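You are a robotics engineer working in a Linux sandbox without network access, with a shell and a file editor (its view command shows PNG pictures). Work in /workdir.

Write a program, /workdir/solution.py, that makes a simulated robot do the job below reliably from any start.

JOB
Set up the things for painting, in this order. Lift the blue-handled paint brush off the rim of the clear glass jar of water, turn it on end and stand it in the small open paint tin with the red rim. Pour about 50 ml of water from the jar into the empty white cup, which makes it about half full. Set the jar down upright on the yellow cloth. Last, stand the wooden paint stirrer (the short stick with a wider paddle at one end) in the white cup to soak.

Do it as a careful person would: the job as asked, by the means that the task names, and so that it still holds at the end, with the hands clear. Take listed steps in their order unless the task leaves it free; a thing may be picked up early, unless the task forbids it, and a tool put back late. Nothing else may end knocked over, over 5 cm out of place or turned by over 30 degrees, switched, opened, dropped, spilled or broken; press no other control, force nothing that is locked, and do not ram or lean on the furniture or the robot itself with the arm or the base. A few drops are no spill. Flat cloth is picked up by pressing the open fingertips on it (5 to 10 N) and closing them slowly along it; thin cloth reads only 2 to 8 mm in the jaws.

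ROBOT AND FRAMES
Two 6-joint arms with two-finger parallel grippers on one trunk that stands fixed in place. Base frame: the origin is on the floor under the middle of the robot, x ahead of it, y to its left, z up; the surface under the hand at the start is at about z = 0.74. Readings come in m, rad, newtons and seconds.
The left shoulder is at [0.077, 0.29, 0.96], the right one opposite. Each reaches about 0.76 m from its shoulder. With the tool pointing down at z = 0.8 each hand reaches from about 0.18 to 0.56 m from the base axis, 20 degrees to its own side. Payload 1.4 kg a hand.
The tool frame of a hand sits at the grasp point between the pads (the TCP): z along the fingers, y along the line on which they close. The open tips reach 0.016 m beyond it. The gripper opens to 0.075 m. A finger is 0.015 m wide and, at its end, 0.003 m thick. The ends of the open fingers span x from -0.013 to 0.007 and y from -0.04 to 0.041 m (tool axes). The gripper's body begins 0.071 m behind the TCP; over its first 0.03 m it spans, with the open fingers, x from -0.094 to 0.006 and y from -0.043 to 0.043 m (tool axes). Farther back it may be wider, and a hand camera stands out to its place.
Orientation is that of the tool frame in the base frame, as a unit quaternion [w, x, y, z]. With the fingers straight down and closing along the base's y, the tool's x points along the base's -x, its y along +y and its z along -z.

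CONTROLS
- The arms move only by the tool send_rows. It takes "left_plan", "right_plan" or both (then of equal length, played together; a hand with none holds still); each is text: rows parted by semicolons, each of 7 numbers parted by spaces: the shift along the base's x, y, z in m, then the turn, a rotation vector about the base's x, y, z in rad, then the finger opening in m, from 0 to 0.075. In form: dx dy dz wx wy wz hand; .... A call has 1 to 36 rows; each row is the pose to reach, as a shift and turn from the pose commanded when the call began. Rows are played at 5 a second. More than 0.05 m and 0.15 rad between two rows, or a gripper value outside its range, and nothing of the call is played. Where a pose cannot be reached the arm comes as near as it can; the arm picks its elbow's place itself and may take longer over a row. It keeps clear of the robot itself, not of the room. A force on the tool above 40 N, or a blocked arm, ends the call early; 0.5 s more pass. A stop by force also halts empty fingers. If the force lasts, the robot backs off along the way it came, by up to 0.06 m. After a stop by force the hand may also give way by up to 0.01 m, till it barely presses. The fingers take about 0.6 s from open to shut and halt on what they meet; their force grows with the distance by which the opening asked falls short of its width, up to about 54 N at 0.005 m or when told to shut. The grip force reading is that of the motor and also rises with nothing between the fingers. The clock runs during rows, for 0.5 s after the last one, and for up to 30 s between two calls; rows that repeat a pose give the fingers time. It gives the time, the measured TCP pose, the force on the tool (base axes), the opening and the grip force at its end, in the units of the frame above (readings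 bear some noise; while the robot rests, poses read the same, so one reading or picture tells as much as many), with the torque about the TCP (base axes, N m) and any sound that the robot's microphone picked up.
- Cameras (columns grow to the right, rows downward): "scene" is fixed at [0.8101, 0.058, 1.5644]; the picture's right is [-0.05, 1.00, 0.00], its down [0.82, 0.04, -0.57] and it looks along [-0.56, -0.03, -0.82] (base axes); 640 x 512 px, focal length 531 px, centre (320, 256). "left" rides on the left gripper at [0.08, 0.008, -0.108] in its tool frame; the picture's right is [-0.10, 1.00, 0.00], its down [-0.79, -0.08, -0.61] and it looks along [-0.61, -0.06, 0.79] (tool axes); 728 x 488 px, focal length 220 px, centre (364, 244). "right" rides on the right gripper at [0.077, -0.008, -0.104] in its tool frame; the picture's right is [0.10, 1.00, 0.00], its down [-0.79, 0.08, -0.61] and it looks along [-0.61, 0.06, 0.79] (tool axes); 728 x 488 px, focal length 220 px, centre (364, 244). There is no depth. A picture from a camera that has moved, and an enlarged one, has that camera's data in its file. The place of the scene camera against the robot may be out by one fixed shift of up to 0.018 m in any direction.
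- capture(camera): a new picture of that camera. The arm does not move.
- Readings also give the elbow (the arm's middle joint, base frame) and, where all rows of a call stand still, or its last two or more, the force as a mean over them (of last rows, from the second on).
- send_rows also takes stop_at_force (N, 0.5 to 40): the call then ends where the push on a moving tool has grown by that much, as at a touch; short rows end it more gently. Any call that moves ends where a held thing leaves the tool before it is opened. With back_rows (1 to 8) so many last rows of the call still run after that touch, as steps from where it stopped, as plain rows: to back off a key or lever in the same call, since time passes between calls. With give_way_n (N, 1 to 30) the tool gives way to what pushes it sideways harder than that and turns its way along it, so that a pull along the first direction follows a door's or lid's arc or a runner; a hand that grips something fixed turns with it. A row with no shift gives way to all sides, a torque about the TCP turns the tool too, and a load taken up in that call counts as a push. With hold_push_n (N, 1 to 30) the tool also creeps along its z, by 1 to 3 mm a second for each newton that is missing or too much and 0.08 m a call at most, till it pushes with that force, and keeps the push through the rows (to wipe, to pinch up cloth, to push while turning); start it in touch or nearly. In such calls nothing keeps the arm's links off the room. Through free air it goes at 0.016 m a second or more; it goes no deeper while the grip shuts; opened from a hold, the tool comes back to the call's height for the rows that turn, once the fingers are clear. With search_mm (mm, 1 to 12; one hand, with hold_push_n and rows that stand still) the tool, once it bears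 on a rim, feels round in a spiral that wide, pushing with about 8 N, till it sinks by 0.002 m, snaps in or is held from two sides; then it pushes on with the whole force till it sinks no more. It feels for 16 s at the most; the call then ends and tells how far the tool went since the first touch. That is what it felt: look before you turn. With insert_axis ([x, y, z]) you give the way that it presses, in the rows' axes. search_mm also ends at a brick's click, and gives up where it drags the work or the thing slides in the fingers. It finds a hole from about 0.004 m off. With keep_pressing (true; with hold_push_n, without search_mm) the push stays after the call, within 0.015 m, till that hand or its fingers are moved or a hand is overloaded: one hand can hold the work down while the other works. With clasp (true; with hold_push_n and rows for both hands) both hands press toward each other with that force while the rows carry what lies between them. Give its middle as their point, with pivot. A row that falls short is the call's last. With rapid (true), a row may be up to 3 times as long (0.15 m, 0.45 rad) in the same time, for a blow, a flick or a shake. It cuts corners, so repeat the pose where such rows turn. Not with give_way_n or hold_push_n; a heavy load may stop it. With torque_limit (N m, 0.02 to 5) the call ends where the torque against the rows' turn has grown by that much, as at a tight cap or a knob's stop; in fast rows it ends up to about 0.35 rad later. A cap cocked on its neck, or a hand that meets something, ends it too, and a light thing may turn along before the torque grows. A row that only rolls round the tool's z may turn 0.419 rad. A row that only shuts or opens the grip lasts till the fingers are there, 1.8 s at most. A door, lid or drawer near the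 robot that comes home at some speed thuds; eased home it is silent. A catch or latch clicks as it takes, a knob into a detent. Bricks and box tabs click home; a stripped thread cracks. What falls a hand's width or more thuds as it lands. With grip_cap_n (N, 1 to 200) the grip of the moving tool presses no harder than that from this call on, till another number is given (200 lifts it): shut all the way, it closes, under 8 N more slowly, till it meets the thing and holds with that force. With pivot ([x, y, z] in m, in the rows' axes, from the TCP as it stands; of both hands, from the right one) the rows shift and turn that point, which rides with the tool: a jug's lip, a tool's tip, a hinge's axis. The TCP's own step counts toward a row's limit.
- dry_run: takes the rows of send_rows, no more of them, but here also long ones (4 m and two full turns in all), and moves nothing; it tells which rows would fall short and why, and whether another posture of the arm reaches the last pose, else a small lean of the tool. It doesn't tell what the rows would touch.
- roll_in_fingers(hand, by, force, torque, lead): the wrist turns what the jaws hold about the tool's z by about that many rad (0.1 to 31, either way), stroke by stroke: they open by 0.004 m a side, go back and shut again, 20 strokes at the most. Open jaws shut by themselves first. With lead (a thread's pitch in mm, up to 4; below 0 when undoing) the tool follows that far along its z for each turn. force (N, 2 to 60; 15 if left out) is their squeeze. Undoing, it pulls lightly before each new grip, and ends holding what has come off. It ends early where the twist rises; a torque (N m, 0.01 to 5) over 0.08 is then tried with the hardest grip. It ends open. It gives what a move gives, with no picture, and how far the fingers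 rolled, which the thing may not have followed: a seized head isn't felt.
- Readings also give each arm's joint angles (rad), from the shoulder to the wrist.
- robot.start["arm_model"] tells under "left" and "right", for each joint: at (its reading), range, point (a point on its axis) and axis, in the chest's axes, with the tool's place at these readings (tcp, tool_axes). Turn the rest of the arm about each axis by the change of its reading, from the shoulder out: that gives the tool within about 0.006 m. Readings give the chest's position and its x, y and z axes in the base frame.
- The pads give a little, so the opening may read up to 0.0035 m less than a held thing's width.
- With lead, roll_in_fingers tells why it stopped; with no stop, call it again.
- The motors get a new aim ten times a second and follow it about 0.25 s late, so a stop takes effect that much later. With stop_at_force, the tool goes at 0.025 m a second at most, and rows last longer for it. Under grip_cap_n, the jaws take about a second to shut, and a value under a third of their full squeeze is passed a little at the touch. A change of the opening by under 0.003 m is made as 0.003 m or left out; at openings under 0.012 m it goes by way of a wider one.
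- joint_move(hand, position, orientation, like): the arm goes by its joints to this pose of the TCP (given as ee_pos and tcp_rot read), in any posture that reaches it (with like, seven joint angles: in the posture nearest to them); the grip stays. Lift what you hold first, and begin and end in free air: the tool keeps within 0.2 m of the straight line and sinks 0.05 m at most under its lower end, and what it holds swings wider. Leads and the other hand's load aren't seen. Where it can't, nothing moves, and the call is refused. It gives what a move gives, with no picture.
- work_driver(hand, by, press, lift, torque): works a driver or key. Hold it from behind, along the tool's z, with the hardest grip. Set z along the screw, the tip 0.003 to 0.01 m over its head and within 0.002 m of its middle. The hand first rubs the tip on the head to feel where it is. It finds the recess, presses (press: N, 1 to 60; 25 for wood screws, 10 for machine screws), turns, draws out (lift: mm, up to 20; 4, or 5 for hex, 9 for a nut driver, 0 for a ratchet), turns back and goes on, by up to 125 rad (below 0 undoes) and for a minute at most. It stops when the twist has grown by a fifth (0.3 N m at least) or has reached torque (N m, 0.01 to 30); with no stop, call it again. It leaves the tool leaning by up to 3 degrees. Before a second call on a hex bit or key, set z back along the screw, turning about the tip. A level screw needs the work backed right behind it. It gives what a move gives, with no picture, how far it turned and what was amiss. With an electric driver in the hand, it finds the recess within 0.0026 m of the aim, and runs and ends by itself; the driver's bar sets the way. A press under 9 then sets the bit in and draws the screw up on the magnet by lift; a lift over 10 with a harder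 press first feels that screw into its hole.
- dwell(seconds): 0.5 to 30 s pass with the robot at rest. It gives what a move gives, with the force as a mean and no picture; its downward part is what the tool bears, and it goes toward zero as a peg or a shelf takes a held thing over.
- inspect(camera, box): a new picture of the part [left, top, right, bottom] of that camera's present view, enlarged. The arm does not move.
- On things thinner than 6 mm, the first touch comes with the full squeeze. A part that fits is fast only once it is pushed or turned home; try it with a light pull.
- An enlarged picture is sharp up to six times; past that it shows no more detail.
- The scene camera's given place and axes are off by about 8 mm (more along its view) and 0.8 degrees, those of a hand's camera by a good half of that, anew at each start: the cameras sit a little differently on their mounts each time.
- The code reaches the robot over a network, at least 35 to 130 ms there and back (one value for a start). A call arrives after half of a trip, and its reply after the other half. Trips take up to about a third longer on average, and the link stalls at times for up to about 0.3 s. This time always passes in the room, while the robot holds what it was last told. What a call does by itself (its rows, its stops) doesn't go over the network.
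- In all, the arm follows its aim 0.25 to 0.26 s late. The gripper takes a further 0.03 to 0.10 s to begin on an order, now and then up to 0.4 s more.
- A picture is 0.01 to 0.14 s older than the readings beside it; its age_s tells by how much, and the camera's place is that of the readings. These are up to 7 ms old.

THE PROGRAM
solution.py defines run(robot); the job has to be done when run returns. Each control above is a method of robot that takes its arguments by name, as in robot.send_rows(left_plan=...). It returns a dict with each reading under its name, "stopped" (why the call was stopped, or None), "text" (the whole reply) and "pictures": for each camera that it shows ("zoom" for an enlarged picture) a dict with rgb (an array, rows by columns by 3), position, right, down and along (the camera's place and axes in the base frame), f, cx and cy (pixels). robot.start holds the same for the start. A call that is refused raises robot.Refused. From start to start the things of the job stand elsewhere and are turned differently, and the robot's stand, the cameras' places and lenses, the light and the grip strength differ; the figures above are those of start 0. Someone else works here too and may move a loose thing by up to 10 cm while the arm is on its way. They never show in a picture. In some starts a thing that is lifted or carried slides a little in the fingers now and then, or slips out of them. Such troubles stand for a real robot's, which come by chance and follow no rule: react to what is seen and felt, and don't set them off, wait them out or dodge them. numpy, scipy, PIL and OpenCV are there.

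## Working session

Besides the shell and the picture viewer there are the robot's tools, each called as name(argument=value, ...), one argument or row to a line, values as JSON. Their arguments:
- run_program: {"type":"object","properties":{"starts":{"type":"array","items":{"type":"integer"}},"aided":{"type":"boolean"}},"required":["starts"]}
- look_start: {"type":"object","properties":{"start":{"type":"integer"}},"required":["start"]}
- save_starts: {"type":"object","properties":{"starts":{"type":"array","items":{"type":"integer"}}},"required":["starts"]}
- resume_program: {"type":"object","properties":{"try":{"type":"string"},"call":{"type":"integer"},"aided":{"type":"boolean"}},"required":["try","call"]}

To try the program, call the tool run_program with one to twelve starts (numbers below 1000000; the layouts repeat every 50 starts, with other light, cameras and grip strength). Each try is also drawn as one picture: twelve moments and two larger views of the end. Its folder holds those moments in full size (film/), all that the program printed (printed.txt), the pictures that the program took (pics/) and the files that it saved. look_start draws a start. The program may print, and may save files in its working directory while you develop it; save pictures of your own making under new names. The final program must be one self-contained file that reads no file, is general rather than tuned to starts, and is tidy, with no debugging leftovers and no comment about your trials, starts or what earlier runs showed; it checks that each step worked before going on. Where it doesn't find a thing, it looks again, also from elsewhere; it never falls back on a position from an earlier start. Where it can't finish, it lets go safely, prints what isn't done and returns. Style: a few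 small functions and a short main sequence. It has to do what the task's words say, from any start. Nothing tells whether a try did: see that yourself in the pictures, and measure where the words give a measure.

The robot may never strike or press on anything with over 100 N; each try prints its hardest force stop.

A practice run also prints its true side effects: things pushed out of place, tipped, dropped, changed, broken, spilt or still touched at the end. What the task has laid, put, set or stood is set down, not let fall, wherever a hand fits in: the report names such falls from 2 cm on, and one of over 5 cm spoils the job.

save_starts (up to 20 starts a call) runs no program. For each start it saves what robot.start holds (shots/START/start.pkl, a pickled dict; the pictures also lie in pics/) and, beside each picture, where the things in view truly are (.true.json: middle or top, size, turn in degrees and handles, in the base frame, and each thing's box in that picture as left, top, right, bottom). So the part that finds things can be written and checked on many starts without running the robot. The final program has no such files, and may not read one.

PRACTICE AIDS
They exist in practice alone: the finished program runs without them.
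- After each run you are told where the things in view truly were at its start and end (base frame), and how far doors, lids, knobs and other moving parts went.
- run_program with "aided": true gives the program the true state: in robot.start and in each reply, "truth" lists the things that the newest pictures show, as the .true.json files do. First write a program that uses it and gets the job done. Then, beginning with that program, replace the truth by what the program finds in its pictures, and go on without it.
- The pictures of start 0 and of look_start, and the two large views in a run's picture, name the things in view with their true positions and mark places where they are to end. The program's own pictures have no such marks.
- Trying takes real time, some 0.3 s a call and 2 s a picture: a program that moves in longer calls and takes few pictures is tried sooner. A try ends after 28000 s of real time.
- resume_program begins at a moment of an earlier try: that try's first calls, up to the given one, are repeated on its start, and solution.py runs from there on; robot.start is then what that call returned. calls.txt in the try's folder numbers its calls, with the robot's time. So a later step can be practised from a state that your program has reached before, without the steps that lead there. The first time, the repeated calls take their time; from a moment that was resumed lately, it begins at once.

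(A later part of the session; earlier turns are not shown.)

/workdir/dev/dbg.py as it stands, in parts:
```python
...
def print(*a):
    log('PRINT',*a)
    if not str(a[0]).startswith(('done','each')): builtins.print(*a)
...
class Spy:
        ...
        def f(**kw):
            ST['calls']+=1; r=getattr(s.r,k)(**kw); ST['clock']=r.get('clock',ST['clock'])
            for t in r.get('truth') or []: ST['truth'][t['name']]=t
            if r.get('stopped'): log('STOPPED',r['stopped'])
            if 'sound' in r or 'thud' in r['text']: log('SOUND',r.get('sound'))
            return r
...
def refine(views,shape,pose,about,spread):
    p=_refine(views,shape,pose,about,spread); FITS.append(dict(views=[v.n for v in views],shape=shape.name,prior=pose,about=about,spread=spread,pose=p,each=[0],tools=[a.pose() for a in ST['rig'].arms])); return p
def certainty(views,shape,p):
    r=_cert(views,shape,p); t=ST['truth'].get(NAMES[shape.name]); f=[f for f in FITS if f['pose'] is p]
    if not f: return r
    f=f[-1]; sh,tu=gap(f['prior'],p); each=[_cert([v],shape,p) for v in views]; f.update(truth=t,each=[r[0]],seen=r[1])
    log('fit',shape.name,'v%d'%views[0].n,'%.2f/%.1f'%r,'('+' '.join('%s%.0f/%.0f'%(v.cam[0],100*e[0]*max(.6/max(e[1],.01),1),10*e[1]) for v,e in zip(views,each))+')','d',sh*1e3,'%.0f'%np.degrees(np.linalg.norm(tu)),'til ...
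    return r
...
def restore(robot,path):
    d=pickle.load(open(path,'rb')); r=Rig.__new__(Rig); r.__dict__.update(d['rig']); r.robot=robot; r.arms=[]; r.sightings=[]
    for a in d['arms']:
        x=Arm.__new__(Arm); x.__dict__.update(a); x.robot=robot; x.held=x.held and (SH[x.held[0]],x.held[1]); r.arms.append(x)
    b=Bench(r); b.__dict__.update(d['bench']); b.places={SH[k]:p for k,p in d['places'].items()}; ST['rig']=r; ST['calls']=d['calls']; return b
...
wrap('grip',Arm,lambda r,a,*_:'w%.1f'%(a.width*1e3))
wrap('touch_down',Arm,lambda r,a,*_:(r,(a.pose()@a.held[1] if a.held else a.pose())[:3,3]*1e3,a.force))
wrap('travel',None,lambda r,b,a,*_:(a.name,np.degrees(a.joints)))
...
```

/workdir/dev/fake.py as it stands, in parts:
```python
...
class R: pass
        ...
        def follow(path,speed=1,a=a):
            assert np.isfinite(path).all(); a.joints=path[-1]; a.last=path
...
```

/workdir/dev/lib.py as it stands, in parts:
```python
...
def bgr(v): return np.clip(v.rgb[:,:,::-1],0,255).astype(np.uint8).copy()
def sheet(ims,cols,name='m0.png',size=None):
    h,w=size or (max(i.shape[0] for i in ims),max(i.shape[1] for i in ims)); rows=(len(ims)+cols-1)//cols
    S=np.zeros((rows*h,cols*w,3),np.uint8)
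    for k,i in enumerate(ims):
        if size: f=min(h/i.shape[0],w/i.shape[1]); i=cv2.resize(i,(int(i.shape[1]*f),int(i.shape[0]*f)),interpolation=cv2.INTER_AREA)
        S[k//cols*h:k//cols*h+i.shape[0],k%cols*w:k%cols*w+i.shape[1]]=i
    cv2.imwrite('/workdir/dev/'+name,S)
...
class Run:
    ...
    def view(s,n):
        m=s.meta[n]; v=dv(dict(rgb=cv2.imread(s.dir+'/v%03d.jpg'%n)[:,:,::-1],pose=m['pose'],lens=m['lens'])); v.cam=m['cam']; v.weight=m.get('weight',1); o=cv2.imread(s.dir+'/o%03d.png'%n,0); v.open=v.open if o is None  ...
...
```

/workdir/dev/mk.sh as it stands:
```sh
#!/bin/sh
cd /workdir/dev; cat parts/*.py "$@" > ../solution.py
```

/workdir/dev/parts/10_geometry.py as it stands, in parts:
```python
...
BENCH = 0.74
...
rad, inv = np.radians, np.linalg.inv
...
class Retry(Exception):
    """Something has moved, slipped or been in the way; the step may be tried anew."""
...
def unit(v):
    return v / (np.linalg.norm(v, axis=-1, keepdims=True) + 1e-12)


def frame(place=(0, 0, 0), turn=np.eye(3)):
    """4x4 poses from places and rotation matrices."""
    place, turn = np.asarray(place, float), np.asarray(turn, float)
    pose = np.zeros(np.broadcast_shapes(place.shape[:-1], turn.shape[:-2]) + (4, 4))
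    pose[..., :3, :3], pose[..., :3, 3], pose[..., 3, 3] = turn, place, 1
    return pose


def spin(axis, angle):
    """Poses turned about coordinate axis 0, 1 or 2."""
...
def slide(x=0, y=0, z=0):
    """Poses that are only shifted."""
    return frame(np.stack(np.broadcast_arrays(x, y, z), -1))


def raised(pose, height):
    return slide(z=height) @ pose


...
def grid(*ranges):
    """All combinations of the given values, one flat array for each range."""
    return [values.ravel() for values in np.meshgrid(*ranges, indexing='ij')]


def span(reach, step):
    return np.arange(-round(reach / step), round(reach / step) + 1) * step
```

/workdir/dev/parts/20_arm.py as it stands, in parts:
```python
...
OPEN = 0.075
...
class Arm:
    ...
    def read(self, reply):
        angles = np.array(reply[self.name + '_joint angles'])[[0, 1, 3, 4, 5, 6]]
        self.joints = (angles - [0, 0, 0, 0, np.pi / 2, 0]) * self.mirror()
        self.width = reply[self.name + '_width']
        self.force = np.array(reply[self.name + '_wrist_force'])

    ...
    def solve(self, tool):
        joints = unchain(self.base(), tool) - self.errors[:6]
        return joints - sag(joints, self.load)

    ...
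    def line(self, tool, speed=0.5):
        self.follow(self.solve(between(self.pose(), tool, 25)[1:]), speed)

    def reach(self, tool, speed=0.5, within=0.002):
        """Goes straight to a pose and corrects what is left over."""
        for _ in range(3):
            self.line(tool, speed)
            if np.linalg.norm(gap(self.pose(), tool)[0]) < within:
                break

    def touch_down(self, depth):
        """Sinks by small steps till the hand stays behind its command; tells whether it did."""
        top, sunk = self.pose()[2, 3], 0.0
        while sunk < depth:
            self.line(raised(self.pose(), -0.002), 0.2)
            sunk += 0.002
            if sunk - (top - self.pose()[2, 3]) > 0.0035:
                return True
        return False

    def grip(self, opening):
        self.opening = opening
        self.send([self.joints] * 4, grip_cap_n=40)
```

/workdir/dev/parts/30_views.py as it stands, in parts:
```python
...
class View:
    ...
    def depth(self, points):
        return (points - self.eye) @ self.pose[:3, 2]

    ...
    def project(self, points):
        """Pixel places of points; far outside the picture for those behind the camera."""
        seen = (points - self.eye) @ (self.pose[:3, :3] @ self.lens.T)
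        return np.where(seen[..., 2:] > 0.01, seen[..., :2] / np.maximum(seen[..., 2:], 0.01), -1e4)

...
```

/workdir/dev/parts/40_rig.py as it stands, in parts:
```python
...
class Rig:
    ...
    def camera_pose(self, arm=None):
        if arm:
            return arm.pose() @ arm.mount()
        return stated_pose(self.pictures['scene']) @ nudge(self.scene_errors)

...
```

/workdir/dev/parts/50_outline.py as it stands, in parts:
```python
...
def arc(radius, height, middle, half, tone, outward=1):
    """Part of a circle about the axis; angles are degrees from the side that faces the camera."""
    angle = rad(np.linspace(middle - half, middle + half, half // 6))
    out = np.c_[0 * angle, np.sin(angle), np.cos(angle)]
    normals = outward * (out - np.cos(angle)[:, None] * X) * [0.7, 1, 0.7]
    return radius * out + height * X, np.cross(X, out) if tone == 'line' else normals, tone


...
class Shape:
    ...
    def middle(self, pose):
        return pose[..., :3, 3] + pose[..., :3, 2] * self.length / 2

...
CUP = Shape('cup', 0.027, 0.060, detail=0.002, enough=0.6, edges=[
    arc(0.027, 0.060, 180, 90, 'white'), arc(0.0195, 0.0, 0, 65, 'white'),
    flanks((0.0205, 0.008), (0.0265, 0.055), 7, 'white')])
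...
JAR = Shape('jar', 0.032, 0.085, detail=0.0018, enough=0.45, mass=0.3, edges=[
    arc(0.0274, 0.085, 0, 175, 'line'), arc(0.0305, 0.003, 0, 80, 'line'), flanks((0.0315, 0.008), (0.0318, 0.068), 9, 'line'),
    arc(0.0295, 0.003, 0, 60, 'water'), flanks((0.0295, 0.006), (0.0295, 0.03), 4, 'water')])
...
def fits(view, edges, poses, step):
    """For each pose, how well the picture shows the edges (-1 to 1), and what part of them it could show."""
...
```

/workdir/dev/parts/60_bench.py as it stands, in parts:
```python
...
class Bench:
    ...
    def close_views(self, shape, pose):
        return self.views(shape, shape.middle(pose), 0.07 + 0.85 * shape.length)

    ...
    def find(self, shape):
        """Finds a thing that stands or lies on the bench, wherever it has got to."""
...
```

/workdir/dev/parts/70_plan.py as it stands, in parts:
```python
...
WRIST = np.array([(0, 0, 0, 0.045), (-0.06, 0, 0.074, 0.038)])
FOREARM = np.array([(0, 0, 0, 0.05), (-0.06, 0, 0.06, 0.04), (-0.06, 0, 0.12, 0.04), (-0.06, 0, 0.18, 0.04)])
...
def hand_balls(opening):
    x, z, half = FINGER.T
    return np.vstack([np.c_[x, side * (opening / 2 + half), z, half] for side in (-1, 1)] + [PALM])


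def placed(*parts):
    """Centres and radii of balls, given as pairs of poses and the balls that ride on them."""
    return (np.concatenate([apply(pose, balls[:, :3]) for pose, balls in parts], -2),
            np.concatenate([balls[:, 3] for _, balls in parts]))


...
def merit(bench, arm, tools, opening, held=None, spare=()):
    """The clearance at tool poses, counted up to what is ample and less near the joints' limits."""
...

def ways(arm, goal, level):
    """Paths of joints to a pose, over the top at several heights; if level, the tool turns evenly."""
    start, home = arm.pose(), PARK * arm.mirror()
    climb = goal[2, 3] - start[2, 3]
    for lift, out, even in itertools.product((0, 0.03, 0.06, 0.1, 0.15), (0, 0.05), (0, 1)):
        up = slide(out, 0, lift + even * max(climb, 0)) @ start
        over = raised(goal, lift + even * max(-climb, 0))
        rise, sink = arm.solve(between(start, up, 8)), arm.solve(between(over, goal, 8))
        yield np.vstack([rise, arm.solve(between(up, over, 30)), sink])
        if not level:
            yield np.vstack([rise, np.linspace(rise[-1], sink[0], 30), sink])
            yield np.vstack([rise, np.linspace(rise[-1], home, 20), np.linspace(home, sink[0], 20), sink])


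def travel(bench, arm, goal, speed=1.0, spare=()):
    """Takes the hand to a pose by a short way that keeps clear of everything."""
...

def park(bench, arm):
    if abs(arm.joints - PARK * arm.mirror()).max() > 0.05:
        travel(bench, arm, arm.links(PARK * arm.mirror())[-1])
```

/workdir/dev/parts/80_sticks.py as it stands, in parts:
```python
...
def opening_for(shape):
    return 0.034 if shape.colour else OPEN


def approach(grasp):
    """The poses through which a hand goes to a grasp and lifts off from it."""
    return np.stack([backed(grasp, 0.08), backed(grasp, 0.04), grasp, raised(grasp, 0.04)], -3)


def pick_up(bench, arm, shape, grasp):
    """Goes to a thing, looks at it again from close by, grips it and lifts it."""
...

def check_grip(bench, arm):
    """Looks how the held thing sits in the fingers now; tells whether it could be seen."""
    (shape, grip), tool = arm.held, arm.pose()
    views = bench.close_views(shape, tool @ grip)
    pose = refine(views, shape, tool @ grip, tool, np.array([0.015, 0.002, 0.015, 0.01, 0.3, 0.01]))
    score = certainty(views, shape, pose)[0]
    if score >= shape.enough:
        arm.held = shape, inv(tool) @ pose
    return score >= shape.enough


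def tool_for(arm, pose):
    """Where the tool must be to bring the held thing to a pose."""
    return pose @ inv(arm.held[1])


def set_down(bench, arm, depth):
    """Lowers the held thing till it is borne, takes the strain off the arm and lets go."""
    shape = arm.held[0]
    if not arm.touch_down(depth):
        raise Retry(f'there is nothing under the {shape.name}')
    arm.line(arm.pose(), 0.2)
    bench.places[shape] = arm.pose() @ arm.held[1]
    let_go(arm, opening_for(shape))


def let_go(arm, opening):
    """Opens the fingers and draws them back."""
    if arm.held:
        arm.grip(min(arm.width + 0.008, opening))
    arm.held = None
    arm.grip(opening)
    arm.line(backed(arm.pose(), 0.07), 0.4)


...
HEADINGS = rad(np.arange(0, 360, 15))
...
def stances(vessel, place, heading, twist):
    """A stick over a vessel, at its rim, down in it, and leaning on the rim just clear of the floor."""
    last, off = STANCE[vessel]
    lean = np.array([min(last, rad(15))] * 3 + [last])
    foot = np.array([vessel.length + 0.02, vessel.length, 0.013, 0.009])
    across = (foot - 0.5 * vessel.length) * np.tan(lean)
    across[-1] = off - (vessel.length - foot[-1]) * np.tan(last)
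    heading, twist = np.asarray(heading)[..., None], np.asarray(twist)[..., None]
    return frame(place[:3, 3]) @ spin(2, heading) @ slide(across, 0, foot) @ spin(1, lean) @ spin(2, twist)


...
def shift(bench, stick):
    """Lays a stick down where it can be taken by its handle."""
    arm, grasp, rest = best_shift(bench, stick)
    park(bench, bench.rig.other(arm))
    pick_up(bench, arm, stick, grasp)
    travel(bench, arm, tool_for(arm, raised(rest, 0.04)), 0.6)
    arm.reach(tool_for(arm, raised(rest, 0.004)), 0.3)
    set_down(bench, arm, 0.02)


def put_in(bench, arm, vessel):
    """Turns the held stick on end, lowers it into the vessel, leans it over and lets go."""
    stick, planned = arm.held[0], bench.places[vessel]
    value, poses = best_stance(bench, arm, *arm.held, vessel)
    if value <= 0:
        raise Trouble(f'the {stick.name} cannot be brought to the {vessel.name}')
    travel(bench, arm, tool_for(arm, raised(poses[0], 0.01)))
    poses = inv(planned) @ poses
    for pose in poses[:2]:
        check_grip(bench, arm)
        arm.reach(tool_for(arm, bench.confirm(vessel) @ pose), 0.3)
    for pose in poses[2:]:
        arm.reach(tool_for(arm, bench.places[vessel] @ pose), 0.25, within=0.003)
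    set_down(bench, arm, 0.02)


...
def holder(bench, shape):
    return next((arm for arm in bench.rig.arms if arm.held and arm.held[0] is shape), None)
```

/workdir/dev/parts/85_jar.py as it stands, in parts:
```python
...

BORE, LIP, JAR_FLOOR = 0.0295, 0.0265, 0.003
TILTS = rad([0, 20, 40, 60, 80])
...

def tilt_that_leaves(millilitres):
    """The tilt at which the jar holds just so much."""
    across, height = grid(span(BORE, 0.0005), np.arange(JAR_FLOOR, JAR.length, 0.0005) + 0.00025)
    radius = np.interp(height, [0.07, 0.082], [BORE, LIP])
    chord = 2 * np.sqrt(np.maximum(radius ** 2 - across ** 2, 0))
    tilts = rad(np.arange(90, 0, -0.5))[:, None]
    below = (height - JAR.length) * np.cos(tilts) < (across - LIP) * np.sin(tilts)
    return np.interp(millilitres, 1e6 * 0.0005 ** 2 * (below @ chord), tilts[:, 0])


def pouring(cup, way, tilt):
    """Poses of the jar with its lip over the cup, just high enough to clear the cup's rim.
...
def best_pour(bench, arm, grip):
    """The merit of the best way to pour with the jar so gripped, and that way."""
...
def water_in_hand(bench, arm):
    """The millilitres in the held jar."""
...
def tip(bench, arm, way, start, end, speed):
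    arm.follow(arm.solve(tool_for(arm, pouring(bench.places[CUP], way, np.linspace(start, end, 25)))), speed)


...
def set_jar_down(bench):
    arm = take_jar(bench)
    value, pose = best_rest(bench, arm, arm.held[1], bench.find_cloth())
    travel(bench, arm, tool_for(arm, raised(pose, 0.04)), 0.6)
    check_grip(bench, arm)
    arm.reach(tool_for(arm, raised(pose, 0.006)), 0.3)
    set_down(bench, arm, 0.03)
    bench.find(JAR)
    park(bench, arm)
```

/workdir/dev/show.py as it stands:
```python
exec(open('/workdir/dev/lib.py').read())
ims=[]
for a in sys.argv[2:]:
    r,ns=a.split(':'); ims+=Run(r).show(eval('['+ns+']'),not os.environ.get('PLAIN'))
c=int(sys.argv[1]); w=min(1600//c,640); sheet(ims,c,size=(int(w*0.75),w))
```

```bash
cd /workdir/runs; f(){ awk -v a=$2 -v b=$3 '$1>=a && $1<=b' $1/log.txt | grep -v CHECKP | cut -c1-${4:-130}; echo; }; f 011_start0 156 185 | head -16; f 011_start16 160 260 | grep -v "fit tin" | head -48; grep -E "PRINT|CHECK|touch" 011_start8/log.txt | cut -c1-120
```

```text
157 reach #105 ('left', ([-0.4, 0.4, 0.3]), 'w33.5', ([3.7, 0.6, 0.7])) (4s)
159 grip #106 w8.4 (4s)
161 pick_up #107 None (36s)
167 travel #108 ('left', ([-33.6, 14.9, 105.9, 42.5, -59.8, -63.1])) (12s)
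167 fit brush v81 0.83/2.1 (s69/7 l96/6 r96/8) d [1.3 -0.6 -2.2] 1 tilt 7 err [7.8 -3.5 -3.4] 82 0.815
167 fit tin v84 0.99/1.9 (s99/9 r99/10) d [0.3 0.2 0. ] 0 tilt 0 err [8.9 -4.2 -0.5] 0 0.74
170 reach #114 ('left', ([-0.3, 0.2, -1.4]), 'w8.4', ([0.8, -2.7, 3. ])) (3s)
170 fit brush v86 0.66/2.4 (s77/8 l60/7 r52/9) d [-3.4 -2.8 -15.6] 2 tilt 8 err [ 5.8 -5.7 -18.1] 81 0.807
170 fit tin v89 0.99/1.9 (s99/9 r99/9) d [0. 0.1 0. ] 0 tilt 0 err [8.9 -4.1 -0.5] 0 0.74
173 reach #120 ('left', ([-0.7, -0.9, 1.1]), 'w8.4', ([-0.3, 0.2, 1.3])) (3s)
174 reach #121 ('left', ([-0. , 0.1, -0.5]), 'w8.4', ([0.3, 0.5, 2.2])) (5s)
176 reach #122 ('left', ([1.3, -0. , 0.2]), 'w8.4', ([0. , -1.8, 1.8])) (7s)
181 touch_down #127 (True, ([432.5, 192.8, 744.1]), ([0.2, 0.1, 3.2])) (24s)
183 grip #129 w16.4 (8s)
185 grip #130 w34.4 (4s)

162 reach #110 ('left', ([1.9, 0.1, 2.2]), 'w34.1', ([3.8, 0. , -1.2])) (7s)
164 grip #111 w8.1 (3s)
166 pick_up #112 None (37s)
176 travel #114 ('left', ([ 1. , -11.3, 146.5, -13.9, 55.7, 29.2])) (21s)
176 fit brush v83 0.83/1.4 (s87/8 l79/6) d [2.7 2.6 -4.9] 1 tilt 8 err [-1.5 -0.7 -4.8] 82 0.814
178 reach #119 ('left', ([0.7, 1.5, 0.4]), 'w8.1', ([-0.9, -0.6, 2.4])) (3s)
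178 fit brush v87 0.83/1.4 (s87/8 l79/6) d [0.3 1.8 0.8] 1 tilt 8 err [-0.5 0.4 -4.3] 83 0.809
181 reach #124 ('left', ([0.5, 0.6, -0.7]), 'w8.1', ([0.1, -0.1, 2.6])) (3s)
183 reach #125 ('left', ([1. , 0.9, 1.2]), 'w8.1', ([-2.6, -0.8, -0.5])) (6s)
184 reach #126 ('left', ([0.3, -0.5, -1.8]), 'w8.1', ([-3. , 1.7, 1.6])) (7s)
192 touch_down #134 (True, ([380.1, 186.6, 739.8]), ([-0.9, -0.2, 4.1])) (29s)
195 grip #136 w16.3 (4s)
197 grip #137 w34.1 (3s)
199 fit brush v93 0.74/2.9 (s71/10 l79/9 r66/10) d [2.3 -4.1 -0.7] 2 tilt 8 err [-0.7 0.8 -1.5] 82 0.744
206 travel #144 ('left', ([ 5.5, -29.4, 105.8, 75.1, 0.3, -0.1])) (7s)
206 persist #144 None (162s)
206 PRINT done: stand the brush in the tin
206 fit cup v96 0.89/3.0 (s86/10 l97/10 r95/10) d [1.1 0.6 0. ] 0 tilt 0 err [0.1 0.4 0. ] 0 0.74
206 fit jar v99 0.81/2.9 (s79/10 l87/9 r79/10) d [0.4 0.2 0. ] 0 tilt 0 err [-1.7 -0.7 0.5] 0 0.74
206 best_jar_grasp #153 ('left', ([-48.4, 41.5, 108. , 31.3, -35.7, 86.9]), 'down 55') (1s)
218 travel #155 ('left', ([-55.2, 33.8, 102. , 49. , -34.8, 78.9])) (12s)
218 fit jar v105 0.79/2.3 (s81/10 l77/10 r76/3) d [0.3 -0.6 0. ] 0 tilt 0 err [-1.4 -1.3 0.5] 0 0.74
222 reach #159 ('left', ([-0.6, -0.3, -0.1]), 'w75.0', ([1.8, -3.3, 0.6])) (4s)
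222 fit jar v108 0.63/2.1 (s80/10 l46/10 r79/1) d [-0.4 0.5 0. ] 0 tilt 0 err [-1.7 -0.8 0.5] 0 0.74
227 reach #165 ('left', ([2.7, -2.6, 1.6]), 'w75.0', ([-1.5, 4.2, 2.2])) (10s)
229 grip #166 w63.1 (5s)
231 pick_up #167 None (46s)
235 travel #168 ('left', ([-58.5, 55.1, 62. , 70. , -34.5, 74.6])) (9s)
238 fit jar v111 0.54/1.4 (s50/7 l57/8 r0/0) d [-12.1 -9.1 1.7] 14 tilt 15 err [-4.2 -3.6 -0.8] 1 0.813
238 PRINT each [('scene', 114, (131.8)), ('left', 115, (106.1)), ('right', 116, (32.8))]
238 fit cup v117 0.85/1.2 (s85/9 l0/0 r89/3) d [0.1 -0.2 0. ] 0 tilt 0 err [0.2 0.3 0. ] 0 0.74
247 fit cup v120 0.39/1.9 (s32/10 l49/7 r46/2) d [0.7 0.8 0. ] 0 tilt 0 err [9.9 10.1 -5. ] 43 0.728
247 PRINT the cup is not where it was; trying again
247 fit cup v123 0.39/1.9 (s32/10 l49/7 r45/2) d [0.7 0.8 0. ] 0 tilt 0 err [9.9 10.1 -5. ] 43 0.728
247 fit cup v129 0.40/1.9 (s32/10 l49/7 r43/2) d [-1.1 1. 0. ] 0 tilt 0 err [9.9 10. -5. ] 43 0.728
247 fit cup v132 0.29/1.3 (s38/6 l0/0 r1/7) d [36.6 24.9 0. ] 0 tilt 0 err [-34.9 -36.6 -5. ] 43 0.728
247 fit cup v135 0.51/1.5 (s70/8 l15/3 r5/4) d [7.2 9.2 0. ] 0 tilt 0 err [-7.3 -7.3 -5. ] 43 0.728
247 fit cup v141 0.64/2.0 (s69/10 r43/10) d [-0.5 0.1 0. ] 0 tilt 0 err [240. 13.6 -5. ] 43 0.728
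247 fit cup v143 0.39/1.9 (s33/10 l48/7 r43/2) d [15.4 14.6 0. ] 0 tilt 0 err [9.9 10.1 -5. ] 43 0.728
247 fit cup v146 0.29/1.9 (s35/10 l14/9) d [-1.5 0.5 0. ] 0 tilt 0 err [-232. 176. -5.] 43 0.728
247 PRINT e "solution.py", line 1348, in g t=time.time(); r=f(*a,**k); log(name,'#%d'%ST.get('calls',0),res(r,*a),'(%.0fs)'%(time.
247 end 637s

89 CHECKPOINT survey 91
170 CHECKPOINT holding brush 110
194 touch_down #131 (True, ([399.7, 268.7, 741.5]), ([-0.5, 0.9, 2. ])) (22s)
206 CHECKPOINT step 141
206 PRINT done: stand the brush in the tin
227 CHECKPOINT holding jar 161
233 PRINT each [('scene', 114, (80.9)), ('left', 115, (130.1)), ('right', 116, (61.2))]
266 PRINT each [('scene', 129, (74.4)), ('left', 130, (74.4)), ('right', 131, (75.5))]
266 PRINT poured 55.2 of 129.6 goal 66.8 tilt 66.2 lag 0.7
266 CHECKPOINT step 191
266 PRINT done: pour 50 ml of water into the cup
295 touch_down #211 (True, ([666. , 147. , 739.3]), ([3.7, 0. , -0.2])) (22s)
308 CHECKPOINT step 219
308 PRINT done: set the jar on the cloth
316 PRINT the stirrer is not where it was; trying again
340 touch_down #264 (True, ([397.1, -214.4, 757.5]), ([-1.3, -1. , 5.1])) (3s)
344 CHECKPOINT holding stirrer 266
370 touch_down #287 (True, ([450.8, 42.4, 747. ]), ([-2.9, -6. , 2.1])) (7s)
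386 CHECKPOINT step 298
386 PRINT done: stand the stirrer in the cup
```

```bash
cd /workdir/dev; python show.py 4 '011_start0:86,87,88' '011_start8:114' '011_start16:111,112,121' '011_start8:115,129,130,131,123'
```

```text
(no output)
```

View /workdir/dev/m0.png

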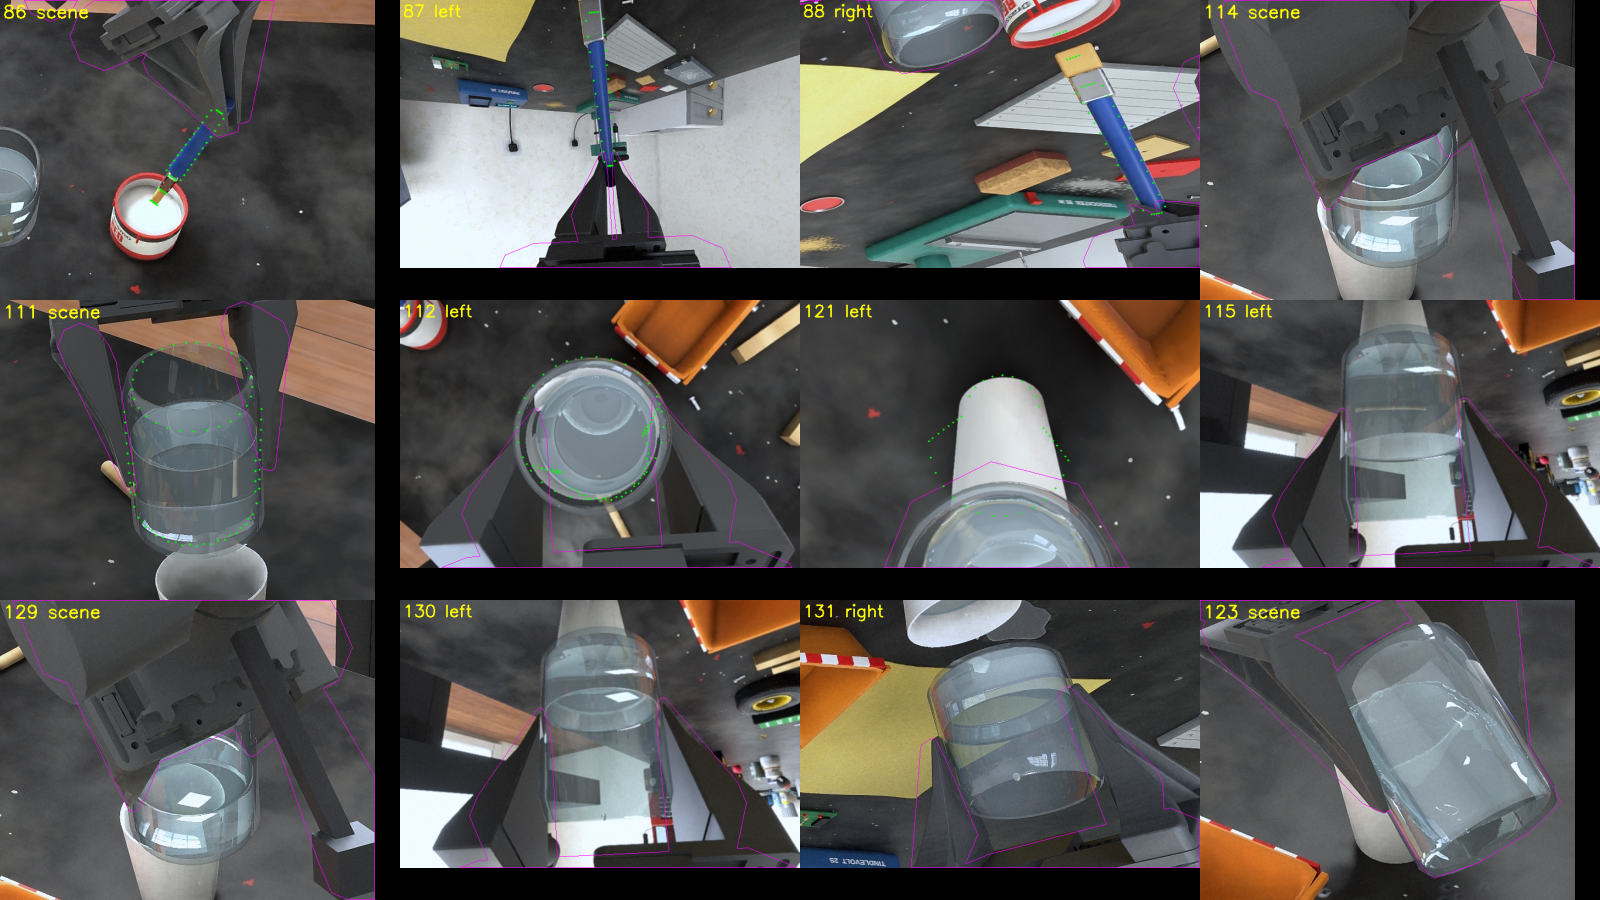

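```bash
cd /workdir/dev; awk '$1>=227 && $1<=310' ../runs/011_start8/log.txt | grep fit | cut -c1-130; grep -v "^8[0-9] " ../runs/009_start5/log.txt | grep -iE "print|grip" | cut -c1-100 | head; python - <<'E'
exec(open('/workdir/dev/lib.py').read())
R=Run('011_start8')
print([(m['n'],m['cam'][0],int(m['clock'])) for m in R.meta.values() if 117<=m['n']<160])
E
PLAIN=1 python show.py 3 '011_start8:122,125,124,144,146,128'
```

```text
233 fit jar v111 0.67/2.0 (s69/4 l62/7 r77/8) d [-2.6 -2.5 1. ] 1 tilt 1 err [-6.6 1.3 1.4] 1 0.815
233 fit cup v117 0.87/1.9 (s88/5 l87/5 r83/9) d [0.5 0.4 0. ] 0 tilt 0 err [-1.6 3.6 0. ] 0 0.74
242 fit cup v120 0.84/1.3 (s92/3 l0/0 r76/10) d [-0.4 -1.4 0. ] 0 tilt 0 err [-2. 2.2 0. ] 0 0.74
266 fit jar v126 0.64/1.9 (s66/4 l59/8 r79/8) d [1.5 1.1 0.1] 1 tilt 2 err [-5.4 1.9 0.4] 2 0.823
280 fit jar v135 0.68/1.8 (s61/5 l77/8 r42/5) d [-0.3 0.6 0. ] 1 tilt 1 err [-1.8 3.4 0. ] 1 0.776
301 fit jar v138 0.56/2.8 (s50/10 l68/10 r22/8) d [0.4 1.7 0. ] 0 tilt 2 err [-1.6 0.7 -0. ] 0 0.741
308 fit cup v141 0.90/3.0 (s89/10 l96/10 r85/10) d [-0.4 0.7 0. ] 0 tilt 0 err [-2.4 2.9 0. ] 0 0.74
308 fit stirrer v144 0.81/3.0 (s79/10 l76/10 r95/10) d [1. 0. 0.] 0 tilt 90 err [-3.6 1.7 0. ] 0 0.74
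308 fit stirrer v144 0.67/3.0 (s68/10 l59/10 r72/10) d [1.6 1.3 0. ] 2 tilt 90 err [-3.6 1.4 0. ] 0 0.74
 149.5 grip #87 w8.1 (4s)
 234.6 grip #155 w16.1 (5s)
 236.3 grip #156 w34.1 (3s)
 246.8 PRINT done: stand the brush in the tin
 255.8 PRINT the jar is not where it was; trying again
 263.0 PRINT the jar is not where it was; trying again
 270.1 PRINT the jar is not where it was; trying again
 275.3 PRINT the jar is not where it was; trying again
 280.6 PRINT the jar is not where it was; trying again
 286.0 PRINT the jar is not where it was; trying again
[(117, 's', 233), (118, 'l', 233), (119, 'r', 233), (120, 's', 242), (121, 'l', 242), (122, 'r', 242), (123, 's', 248), (124, 'l', 248), (125, 'r', 248), (126, 's', 266), (127, 'l', 266), (128, 'r', 266), (129, 's', 266), (130, 'l', 266), (131, 'r', 266), (132, 's', 266), (133, 'l', 266), (134, 'r', 266), (135, 's', 279), (136, 'l', 279), (137, 'r', 279), (138, 's', 300), (139, 'l', 300), (140, 'r', 300), (141, 's', 307), (142, 'l', 307), (143, 'r', 307), (144, 's', 307), (145, 'l', 307), (146, 'r', 307), (147, 's', 313), (148, 'l', 313), (149, 'r', 313), (150, 's', 316), (151, 'l', 316), (152, 'r', 316), (153, 's', 316), (154, 'l', 316), (155, 'r', 316), (156, 's', 316), (157, 'l', 316), (158, 'r', 316), (159, 's', 316)]
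```

View /workdir/dev/m0.png

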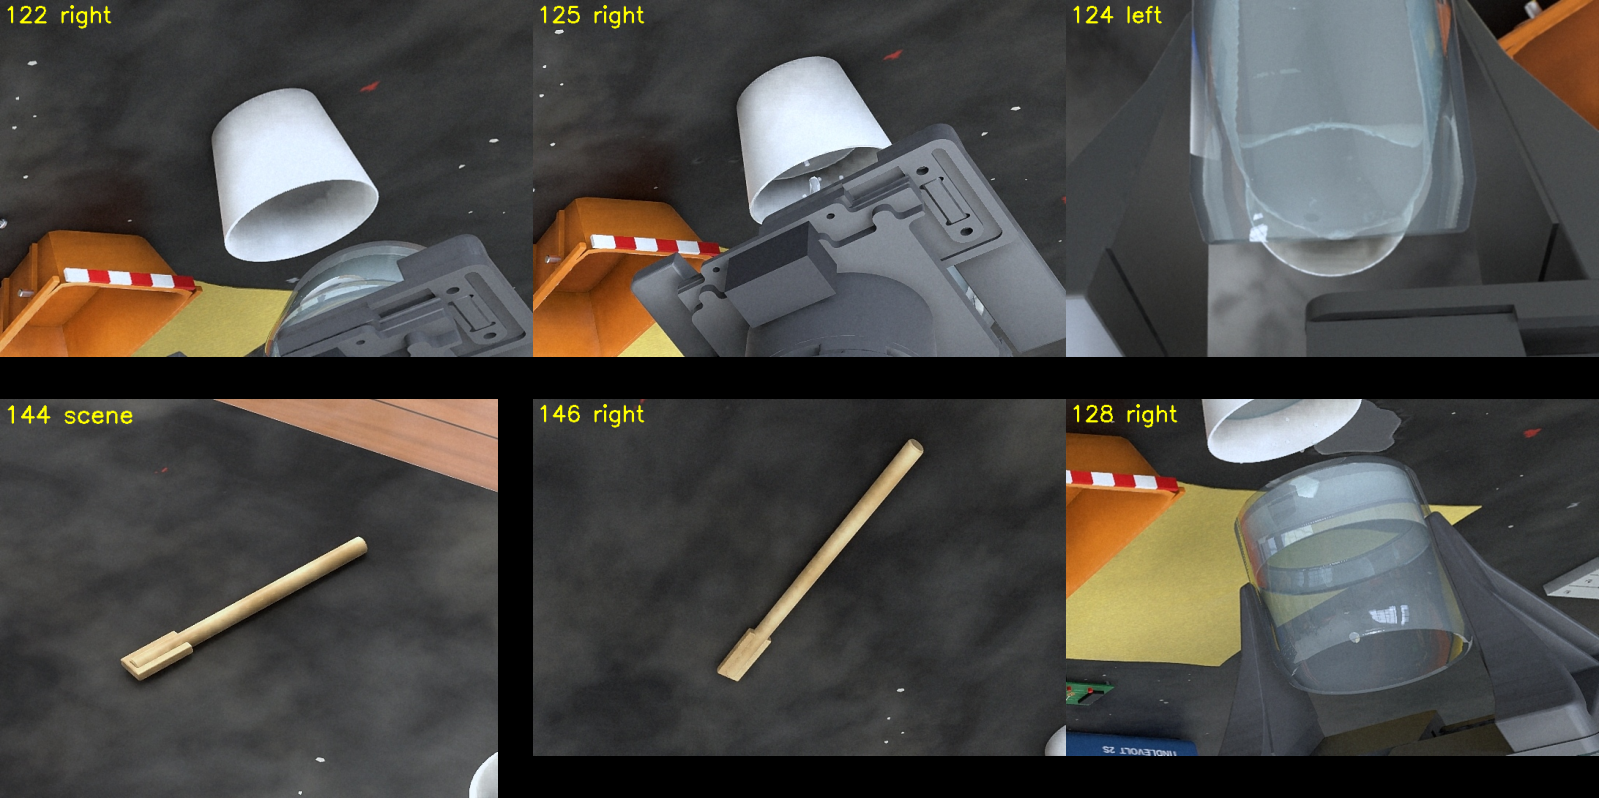

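```bash
cd /workdir/dev; cat > w2.py <<'E'
exec(open('/workdir/dev/lib.py').read())
from scipy.signal import find_peaks
def ring(im,v,c,r,col):
    a=rad(np.arange(0,360,8)); 
    for u in v.project(c+np.c_[r*np.cos(a),r*np.sin(a),0*a]): cv2.circle(im,(int(u[0]*4),int(u[1]*4)),3,col,-1,cv2.LINE_AA,2)
ims=[]
for r,n in (('011_start8',141),('011_start8',142),('011_start8',143),('010_start0',165),('010_start0',102)):
    R=Run(r); v=R.view(n); p=max([f for f in R.fits if n in f['views']],key=lambda f:max(f['each']))['pose']
    H=np.arange(0.002,0.056,0.0005); s=np.array([fits(v,[arc(0.0180+h/8,h,180,45,'line')],p[None],0.0006)[0][0] for h in H])
    k=find_peaks(s)[0]; k=k[np.argsort(-s[k])[:4]]; print(n,v.cam,H[k]*1e3,s[k])
    im=bgr(v); c=v.project(CUP.middle(p)).astype(int); ring(im,v,p[:3,3]+H[k[0]]*Z,0.018+H[k[0]]/8,(0,255,0)); ring(im,v,p[:3,3]+0.06*Z,0.027,(0,0,255))
    w=int(0.05*v.lens[0,0]/v.depth(p[:3,3])); ims.append(im[max(c[1]-w,0):c[1]+w,max(c[0]-w,0):c[0]+w])
sheet(ims,5,size=(320,320))
E
python w2.py
```

```text
141 scene [38.  36.5 12.5 46. ] [0.94 0.87 0.39 0.32]
142 left [37.  35.5 22.5 43. ] [0.87 0.75 0.41 0.26]
143 right [36. 25. 41. 29.] [0.5  0.33 0.17 0.16]
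165 scene [12.  6. 52. 49.] [0.84 0.54 0.38 0.33]
102 scene [ 3.5 54.5 52.5 49.5] [0.78 0.55 0.45 0.37]
```

View /workdir/dev/m0.png

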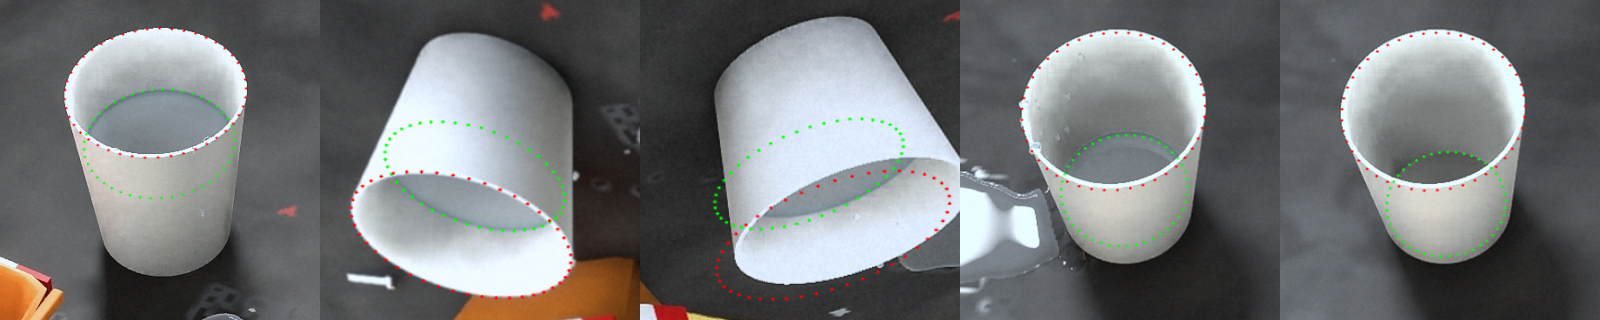

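```bash
cd /workdir/dev; cat > ed.py <<'E'
def sub(f,a,b):
    f='/workdir/dev/parts/'+f; s=open(f).read(); assert s.count(a)==1,(f,s.count(a),a); open(f,'w').write(s.replace(a,b))
def cut(f,a,b,new):
    f='/workdir/dev/parts/'+f; s=open(f).read(); i=s.index(a); j=s.index(b,i+1) if b else len(s); open(f,'w').write(s[:i]+new+s[j:])
E
python - <<'E'
exec(open('/workdir/dev/ed.py').read())
cut('20_arm.py',"    def touch_down(","    def grip(",'''    def touch_down(self, depth):
        """Sinks by small steps till the hand gets no lower, then eases off; tells whether it met anything."""
        heights = [self.pose()[2, 3]]
        while heights[0] - heights[-1] < depth and len(heights) < 20:
            self.line(raised(self.pose(), -0.003), 0.2)
            heights.append(self.pose()[2, 3])
            if len(heights) > 2 and heights[-3] - heights[-1] < 0.0022:
                self.line(raised(self.pose(), 0.004), 0.2)
                return heights[-1]
        return None

''')
sub('70_plan.py',"def ways(arm, goal, level):",'''def levelled(tools, grip):
    """The tool poses, turned just so that the thing in this grip is upright."""
    turn = Rotation.from_rotvec(np.arcsin(np.cross((tools @ grip)[:, :3, 2], Z))).as_matrix()
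    return frame(tools[:, :3, 3], turn @ tools[:, :3, :3])


def ways(arm, goal, level):''')
sub('70_plan.py',"if level, the tool turns evenly.","if level, the held thing stays upright.")
sub('70_plan.py',"""        if not level:
            yield np.vstack([rise, np.linspace(rise[-1], sink[0], 30), sink])
""","""        across = np.linspace(rise[-1], sink[0], 30)
        if not level:
            yield np.vstack([rise, across, sink])
""")
sub('70_plan.py',"""np.linspace(home, sink[0], 20), sink])
""","""np.linspace(home, sink[0], 20), sink])
        elif np.isfinite(across).all():
            yield np.vstack([rise, arm.solve(levelled(arm.links(across)[-1], arm.held[1])), sink])
""")
sub('70_plan.py',"def park(bench, arm):",'''def uncover(bench, arm, point, margin):
    """Takes a hand, without tilting it, out of the scene camera's line of sight to a point."""
    dx, dy, dz, turn = grid(span(0.15, 0.05), span(0.2, 0.04), [0, 0.05], rad(span(60, 30)))
    here, eye = arm.pose(), bench.rig.camera_pose()[:3, 3]
    tools = slide(dx, dy, dz) @ frame(here[:3, 3]) @ spin(2, turn) @ frame(turn=here[:3, :3])
    links = arm.links(arm.solve(tools))
    centres, radii = placed((links[-1], hand_balls(OPEN)), (links[-1], np.array([(0, 0, 0, 0.05)])),
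                            (links[3], WRIST), (links[2], FOREARM))
    aside = (np.linalg.norm(np.cross(centres - eye, unit(point - eye)), axis=-1) - radii).min(1)
    value = np.minimum(aside, margin) - 0.05 * np.sqrt(dx ** 2 + dy ** 2 + dz ** 2 + (0.1 * turn) ** 2)
    value = np.where(merit(bench, arm, tools, arm.width, arm.held) > 0.008, value, -1)
    travel(bench, arm, tools[value.argmax()] if value.max() > -1 else here, 0.6)


def park(bench, arm):''')
cut('80_sticks.py',"def check_grip(","def tool_for(",'''def check_grip(bench, arm):
    """Looks whether the held thing has slid in the fingers, and notes how it sits now."""
    (shape, grip), tool = arm.held, arm.pose()
    views = bench.close_views(shape, tool @ grip)
    near, far = (refine(views, shape, tool @ grip, tool, np.array([shift, 0.001, shift, 0.005, turn, 0.005]))
                 for shift, turn in ((0.002, 0.02), (0.015, 0.3)))
    still, slid = certainty(views, shape, near)[0], certainty(views, shape, far)[0]
    if max(still, slid) >= 0.8 * shape.enough:
        arm.held = shape, inv(tool) @ (far if slid > still + 0.08 else near)


''')
cut('80_sticks.py',"def set_down(","def let_go(",'''def feel_floor(arm, floor):
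    """Lowers the held thing till it is borne, which tells how far below the hand its foot is."""
    touched = arm.touch_down(0.03)
    if not touched:
        raise Retry(f'there is nothing under the {arm.held[0].name}')
    tool = raised(arm.pose(), touched - arm.pose()[2, 3])
    pose = tool @ arm.held[1]
    arm.held = arm.held[0], inv(tool) @ raised(pose, floor - pose[2, 3])


def release(bench, arm):
    shape = arm.held[0]
    bench.places[shape] = arm.pose() @ arm.held[1]
    let_go(arm, opening_for(shape))


''')
sub('80_sticks.py',"""    set_down(bench, arm, 0.02)


def put_in""","""    feel_floor(arm, rest[2, 3])
    release(bench, arm)


def put_in""")
sub('80_sticks.py',"""    for pose in poses[2:]:
        arm.reach(tool_for(arm, bench.places[vessel] @ pose), 0.25, within=0.003)
    set_down(bench, arm, 0.02)""","""    down, leaning = bench.places[vessel] @ poses[2:]
    arm.line(tool_for(arm, down), 0.25)
    feel_floor(arm, BENCH + 0.003)
    arm.reach(tool_for(arm, leaning), 0.2)
    release(bench, arm)""")
sub('80_sticks.py',"0.013, 0.009])","0.012, 0.005])")
sub('85_jar.py',"""    set_down(bench, arm, 0.03)
""","""    feel_floor(arm, BENCH)
    release(bench, arm)
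""")
sub('85_jar.py',"def tilt_that_leaves(",'''def cup_bore(height):
    return 0.018 + height / 8


def water_in_cup(bench):
    """The millilitres in the cup, from the water line on its far wall."""
    views = bench.close_views(CUP, bench.places[CUP])[:1]
    pose = refine(views, CUP, bench.places[CUP], bench.places[CUP], np.array([0.006, 0.006, 0, 0, 0, 0]))
    heights = np.arange(CUP_FLOOR, 0.052, 0.00025)
    scores = [fits(views[0], [arc(cup_bore(height), height, 180, 45, 'line')], pose[None], 0.0006)[0, 0] for height in heights]
    level = heights[np.argmax(scores)]
    print('cup level %.1f score %.2f v%d' % (level * 1e3, max(scores), views[0].n))
    return 1e6 * np.pi * 8 / 3 * (cup_bore(level) ** 3 - cup_bore(CUP_FLOOR) ** 3)


def tilt_that_leaves(''')
sub('85_jar.py',"BORE, LIP, JAR_FLOOR = 0.0295, 0.0265, 0.003","BORE, LIP, JAR_FLOOR, CUP_FLOOR = 0.0295, 0.0265, 0.003, 0.002")
E
sed -i "s/lambda r,a,\*_:(r,(a.pose()@a.held/lambda r,a,*_:(r and round((a.pose()[2,3]-r)*1e3,1),(a.pose()@a.held/" dbg.py
cat > x_cal.py <<'E'


def experiment(robot):
    if robot.start['clock']>300:
        b=restore(robot,'/workdir/runs/011_start8/ck219.pkl'); b.find(CUP); print('cup',water_in_cup(b))
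        place=frame(b.places[CUP][:3,3]); best=(-1,)
        for arm in b.rig.arms:
            for hd in HEADINGS:
                for flip in (0,np.pi):
                    g=place@spin(2,hd)@slide(z=0.04)@spin(1,rad(160))@spin(2,flip)
                    for sg in (1,-1):
                        T=raised(g,0.1)@spin(1,sg*rad(np.linspace(0,115,12)))
                        v=min(merit(b,arm,approach(g),OPEN,spare=[CUP]).min(),merit(b,arm,T,OPEN,spare=[CUP]).min())
                        if v>best[0]: best=(v,arm,g,T)
        v,arm,g,T=best; print(v,arm.name); b.places[CUP]=place; pick_up(b,arm,CUP,g); arm.line(T[0]); arm.follow(arm.solve(T),0.4); robot.dwell(seconds=6); b.close_views(CUP,arm.pose()@arm.held[1])
    else:
        b=restore(robot,'/workdir/runs/011_start8/ck161.pkl'); arm=holder(b,JAR); value,way=best_pour(b,arm,arm.held[1])
        for goal in rad([55,59,63,65,67]):
            travel(b,arm,tool_for(arm,pouring(b.places[CUP],way,0)),0.6); check_grip(b,arm); brim=goal-rad(14)
            tip(b,arm,way,0,brim,0.5); tip(b,arm,way,brim,goal,0.2); robot.dwell(seconds=3); b.close_views(CUP,raised(b.places[CUP],0.0))
            print('goal %.1f est %.1f'%(np.degrees(goal),np.degrees(np.arccos((arm.pose()@arm.held[1])[2,2]))),ST['truth']['water jar']['tilt'])
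            tip(b,arm,way,goal,brim,0.5); robot.dwell(seconds=2); b.close_views(CUP,raised(b.places[CUP],0.0)); tip(b,arm,way,brim,0,0.5)
            uncover(b,arm,CUP.middle(b.places[CUP]),0.045); print('cup %.1f'%water_in_cup(b),'jar %.1f'%water_in_hand(b,arm))
E
./mk.sh dbg.py x_cal.py; python fake.py '[4,9,27]' | cut -c1-150
```

```text
4 l r0 sl20 23/23 (27) | !! Trouble('the left arm finds no clear way') 3s
9 l r0 sl20 23/25 (27) | !! Trouble('the left arm finds no clear way') 3s
27 l r0 sl20 23/22 (27) | l dn55 hd60,225,0 11/21/21 (13) | r r-0 sl0 21/22 (27) | r r-0 sl0 21/24 (27) 4s
```

resume_program(
  try="011_start8",
  call=219,
  aided=true,
)

```text
start 8: the program ran to its end; ended at 309 s after 6 calls; force stops 0; side effects: none; picture: runs/012_start8/film.png
truly, at the start (base frame, m): paint brush middle [0.456, 0.121, 0.83], turned -90.0 degrees; paint pot middle [0.393, 0.256, 0.763], turned -140.0 degrees; water jar middle [0.455, 0.12, 0.782], turned -90.0 degrees; mixing cup middle [0.459, 0.035, 0.77], turned 131.0 degrees; yellow duster middle [0.673, 0.156, 0.74], its own corners [[0.573, 0.26, 0.741], [0.567, 0.062, 0.741], [0.766, 0.056, 0.742], [0.772, 0.253, 0.741]], 100% lying open; paint stirrer middle [0.373, -0.167, 0.744], turned -19.0 degrees; model skip middle [0.58, 0.005, 0.763], turned 0.0 degrees; spare wheel middle [0.57, -0.245, 0.751], turned -90.0 degrees
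truly, at the end (base frame, m): paint brush middle [0.404, 0.277, 0.823], turned -117.0 degrees; paint pot middle [0.393, 0.256, 0.763], turned -140.0 degrees; water jar middle [0.667, 0.148, 0.783], turned 2.0 degrees; mixing cup middle [0.459, 0.035, 0.77], turned 131.0 degrees; yellow duster middle [0.673, 0.156, 0.74], its own corners [[0.573, 0.26, 0.741], [0.567, 0.062, 0.741], [0.766, 0.056, 0.742], [0.772, 0.253, 0.741]], 100% lying open; paint stirrer middle [0.373, -0.167, 0.744], turned -19.0 degrees; near cab door middle [0.275, -0.545, 0.899], turned to 0.0 degrees (shut 0.0, open 80.0); far cab door middle [0.449, -0.545, 0.899], turned to 0.0 degrees (shut 0.0, open 80.0); model truck middle [0.362, -0.757, 0.885], turned -90.0 degrees; truck front wheels middle [0.362, -0.565, 0.783], turned to -0.0 degrees (shut 0.0, open 360.0)
truly, parts that move: near cab door turns from 0 (shut) to 80 (open) degrees: 0 at the start, 0 to 0 on the way, 0 at the end; far cab door turns from 0 (shut) to 80 (open) degrees: 0 at the start, 0 to 0 on the way, 0 at the end; truck front wheels turns from 0 (shut) to 360 (open) degrees: -0 at the start, -0 to -0 on the way, -0 at the end
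cup level 38.3 score 0.93 v3
cup 48.12705827147925
-0.044439285798622594 left
e "solution.py", line 1397, in g
    t=time.time(); r=f(*a,**k); log(name,'#%d'%ST.get('calls',0),res(r,*a),'(%.0fs)'%(time.time()-t)); return r
                     ~^^^^^^^^
  File "solution.py", line 906, in travel
    raise Trouble(f'the {arm.name} arm finds no clear way')
<run_path>.Trouble: the left arm finds no clear way
```

```bash
cd /workdir/dev; python - <<'E'
s=open('x_cal.py').read()
a=s.index("            for hd in HEADINGS"); b=s.index("        v,arm,g,T=best")
s=s[:a]+'''            for hd,flip,dn in itertools.product(HEADINGS[::2],(0,np.pi),(35,50,70)):
                g=place@spin(2,hd)@slide(z=0.04)@spin(1,rad(90+dn))@spin(2,flip); v0=merit(b,arm,approach(g),OPEN,spare=[CUP]).min()
                if v0>best[0]:
                    up=raised(g,0.1); c=frame(up[:3,3]); H=HEADINGS[:,None]
                    T=c@spin(2,H)@spin(1,rad(np.linspace(0,100,12)))@spin(2,-H)@inv(c)@up; v=np.minimum(v0,merit(b,arm,T,OPEN,spare=[CUP]).min(1))
                    if v.max()>best[0]: best=(v.max(),arm,g,T[v.argmax()])
'''+s[b:]
open('x_cal.py','w').write(s)
E
./mk.sh dbg.py x_cal.py
```

```text
(no output)
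```

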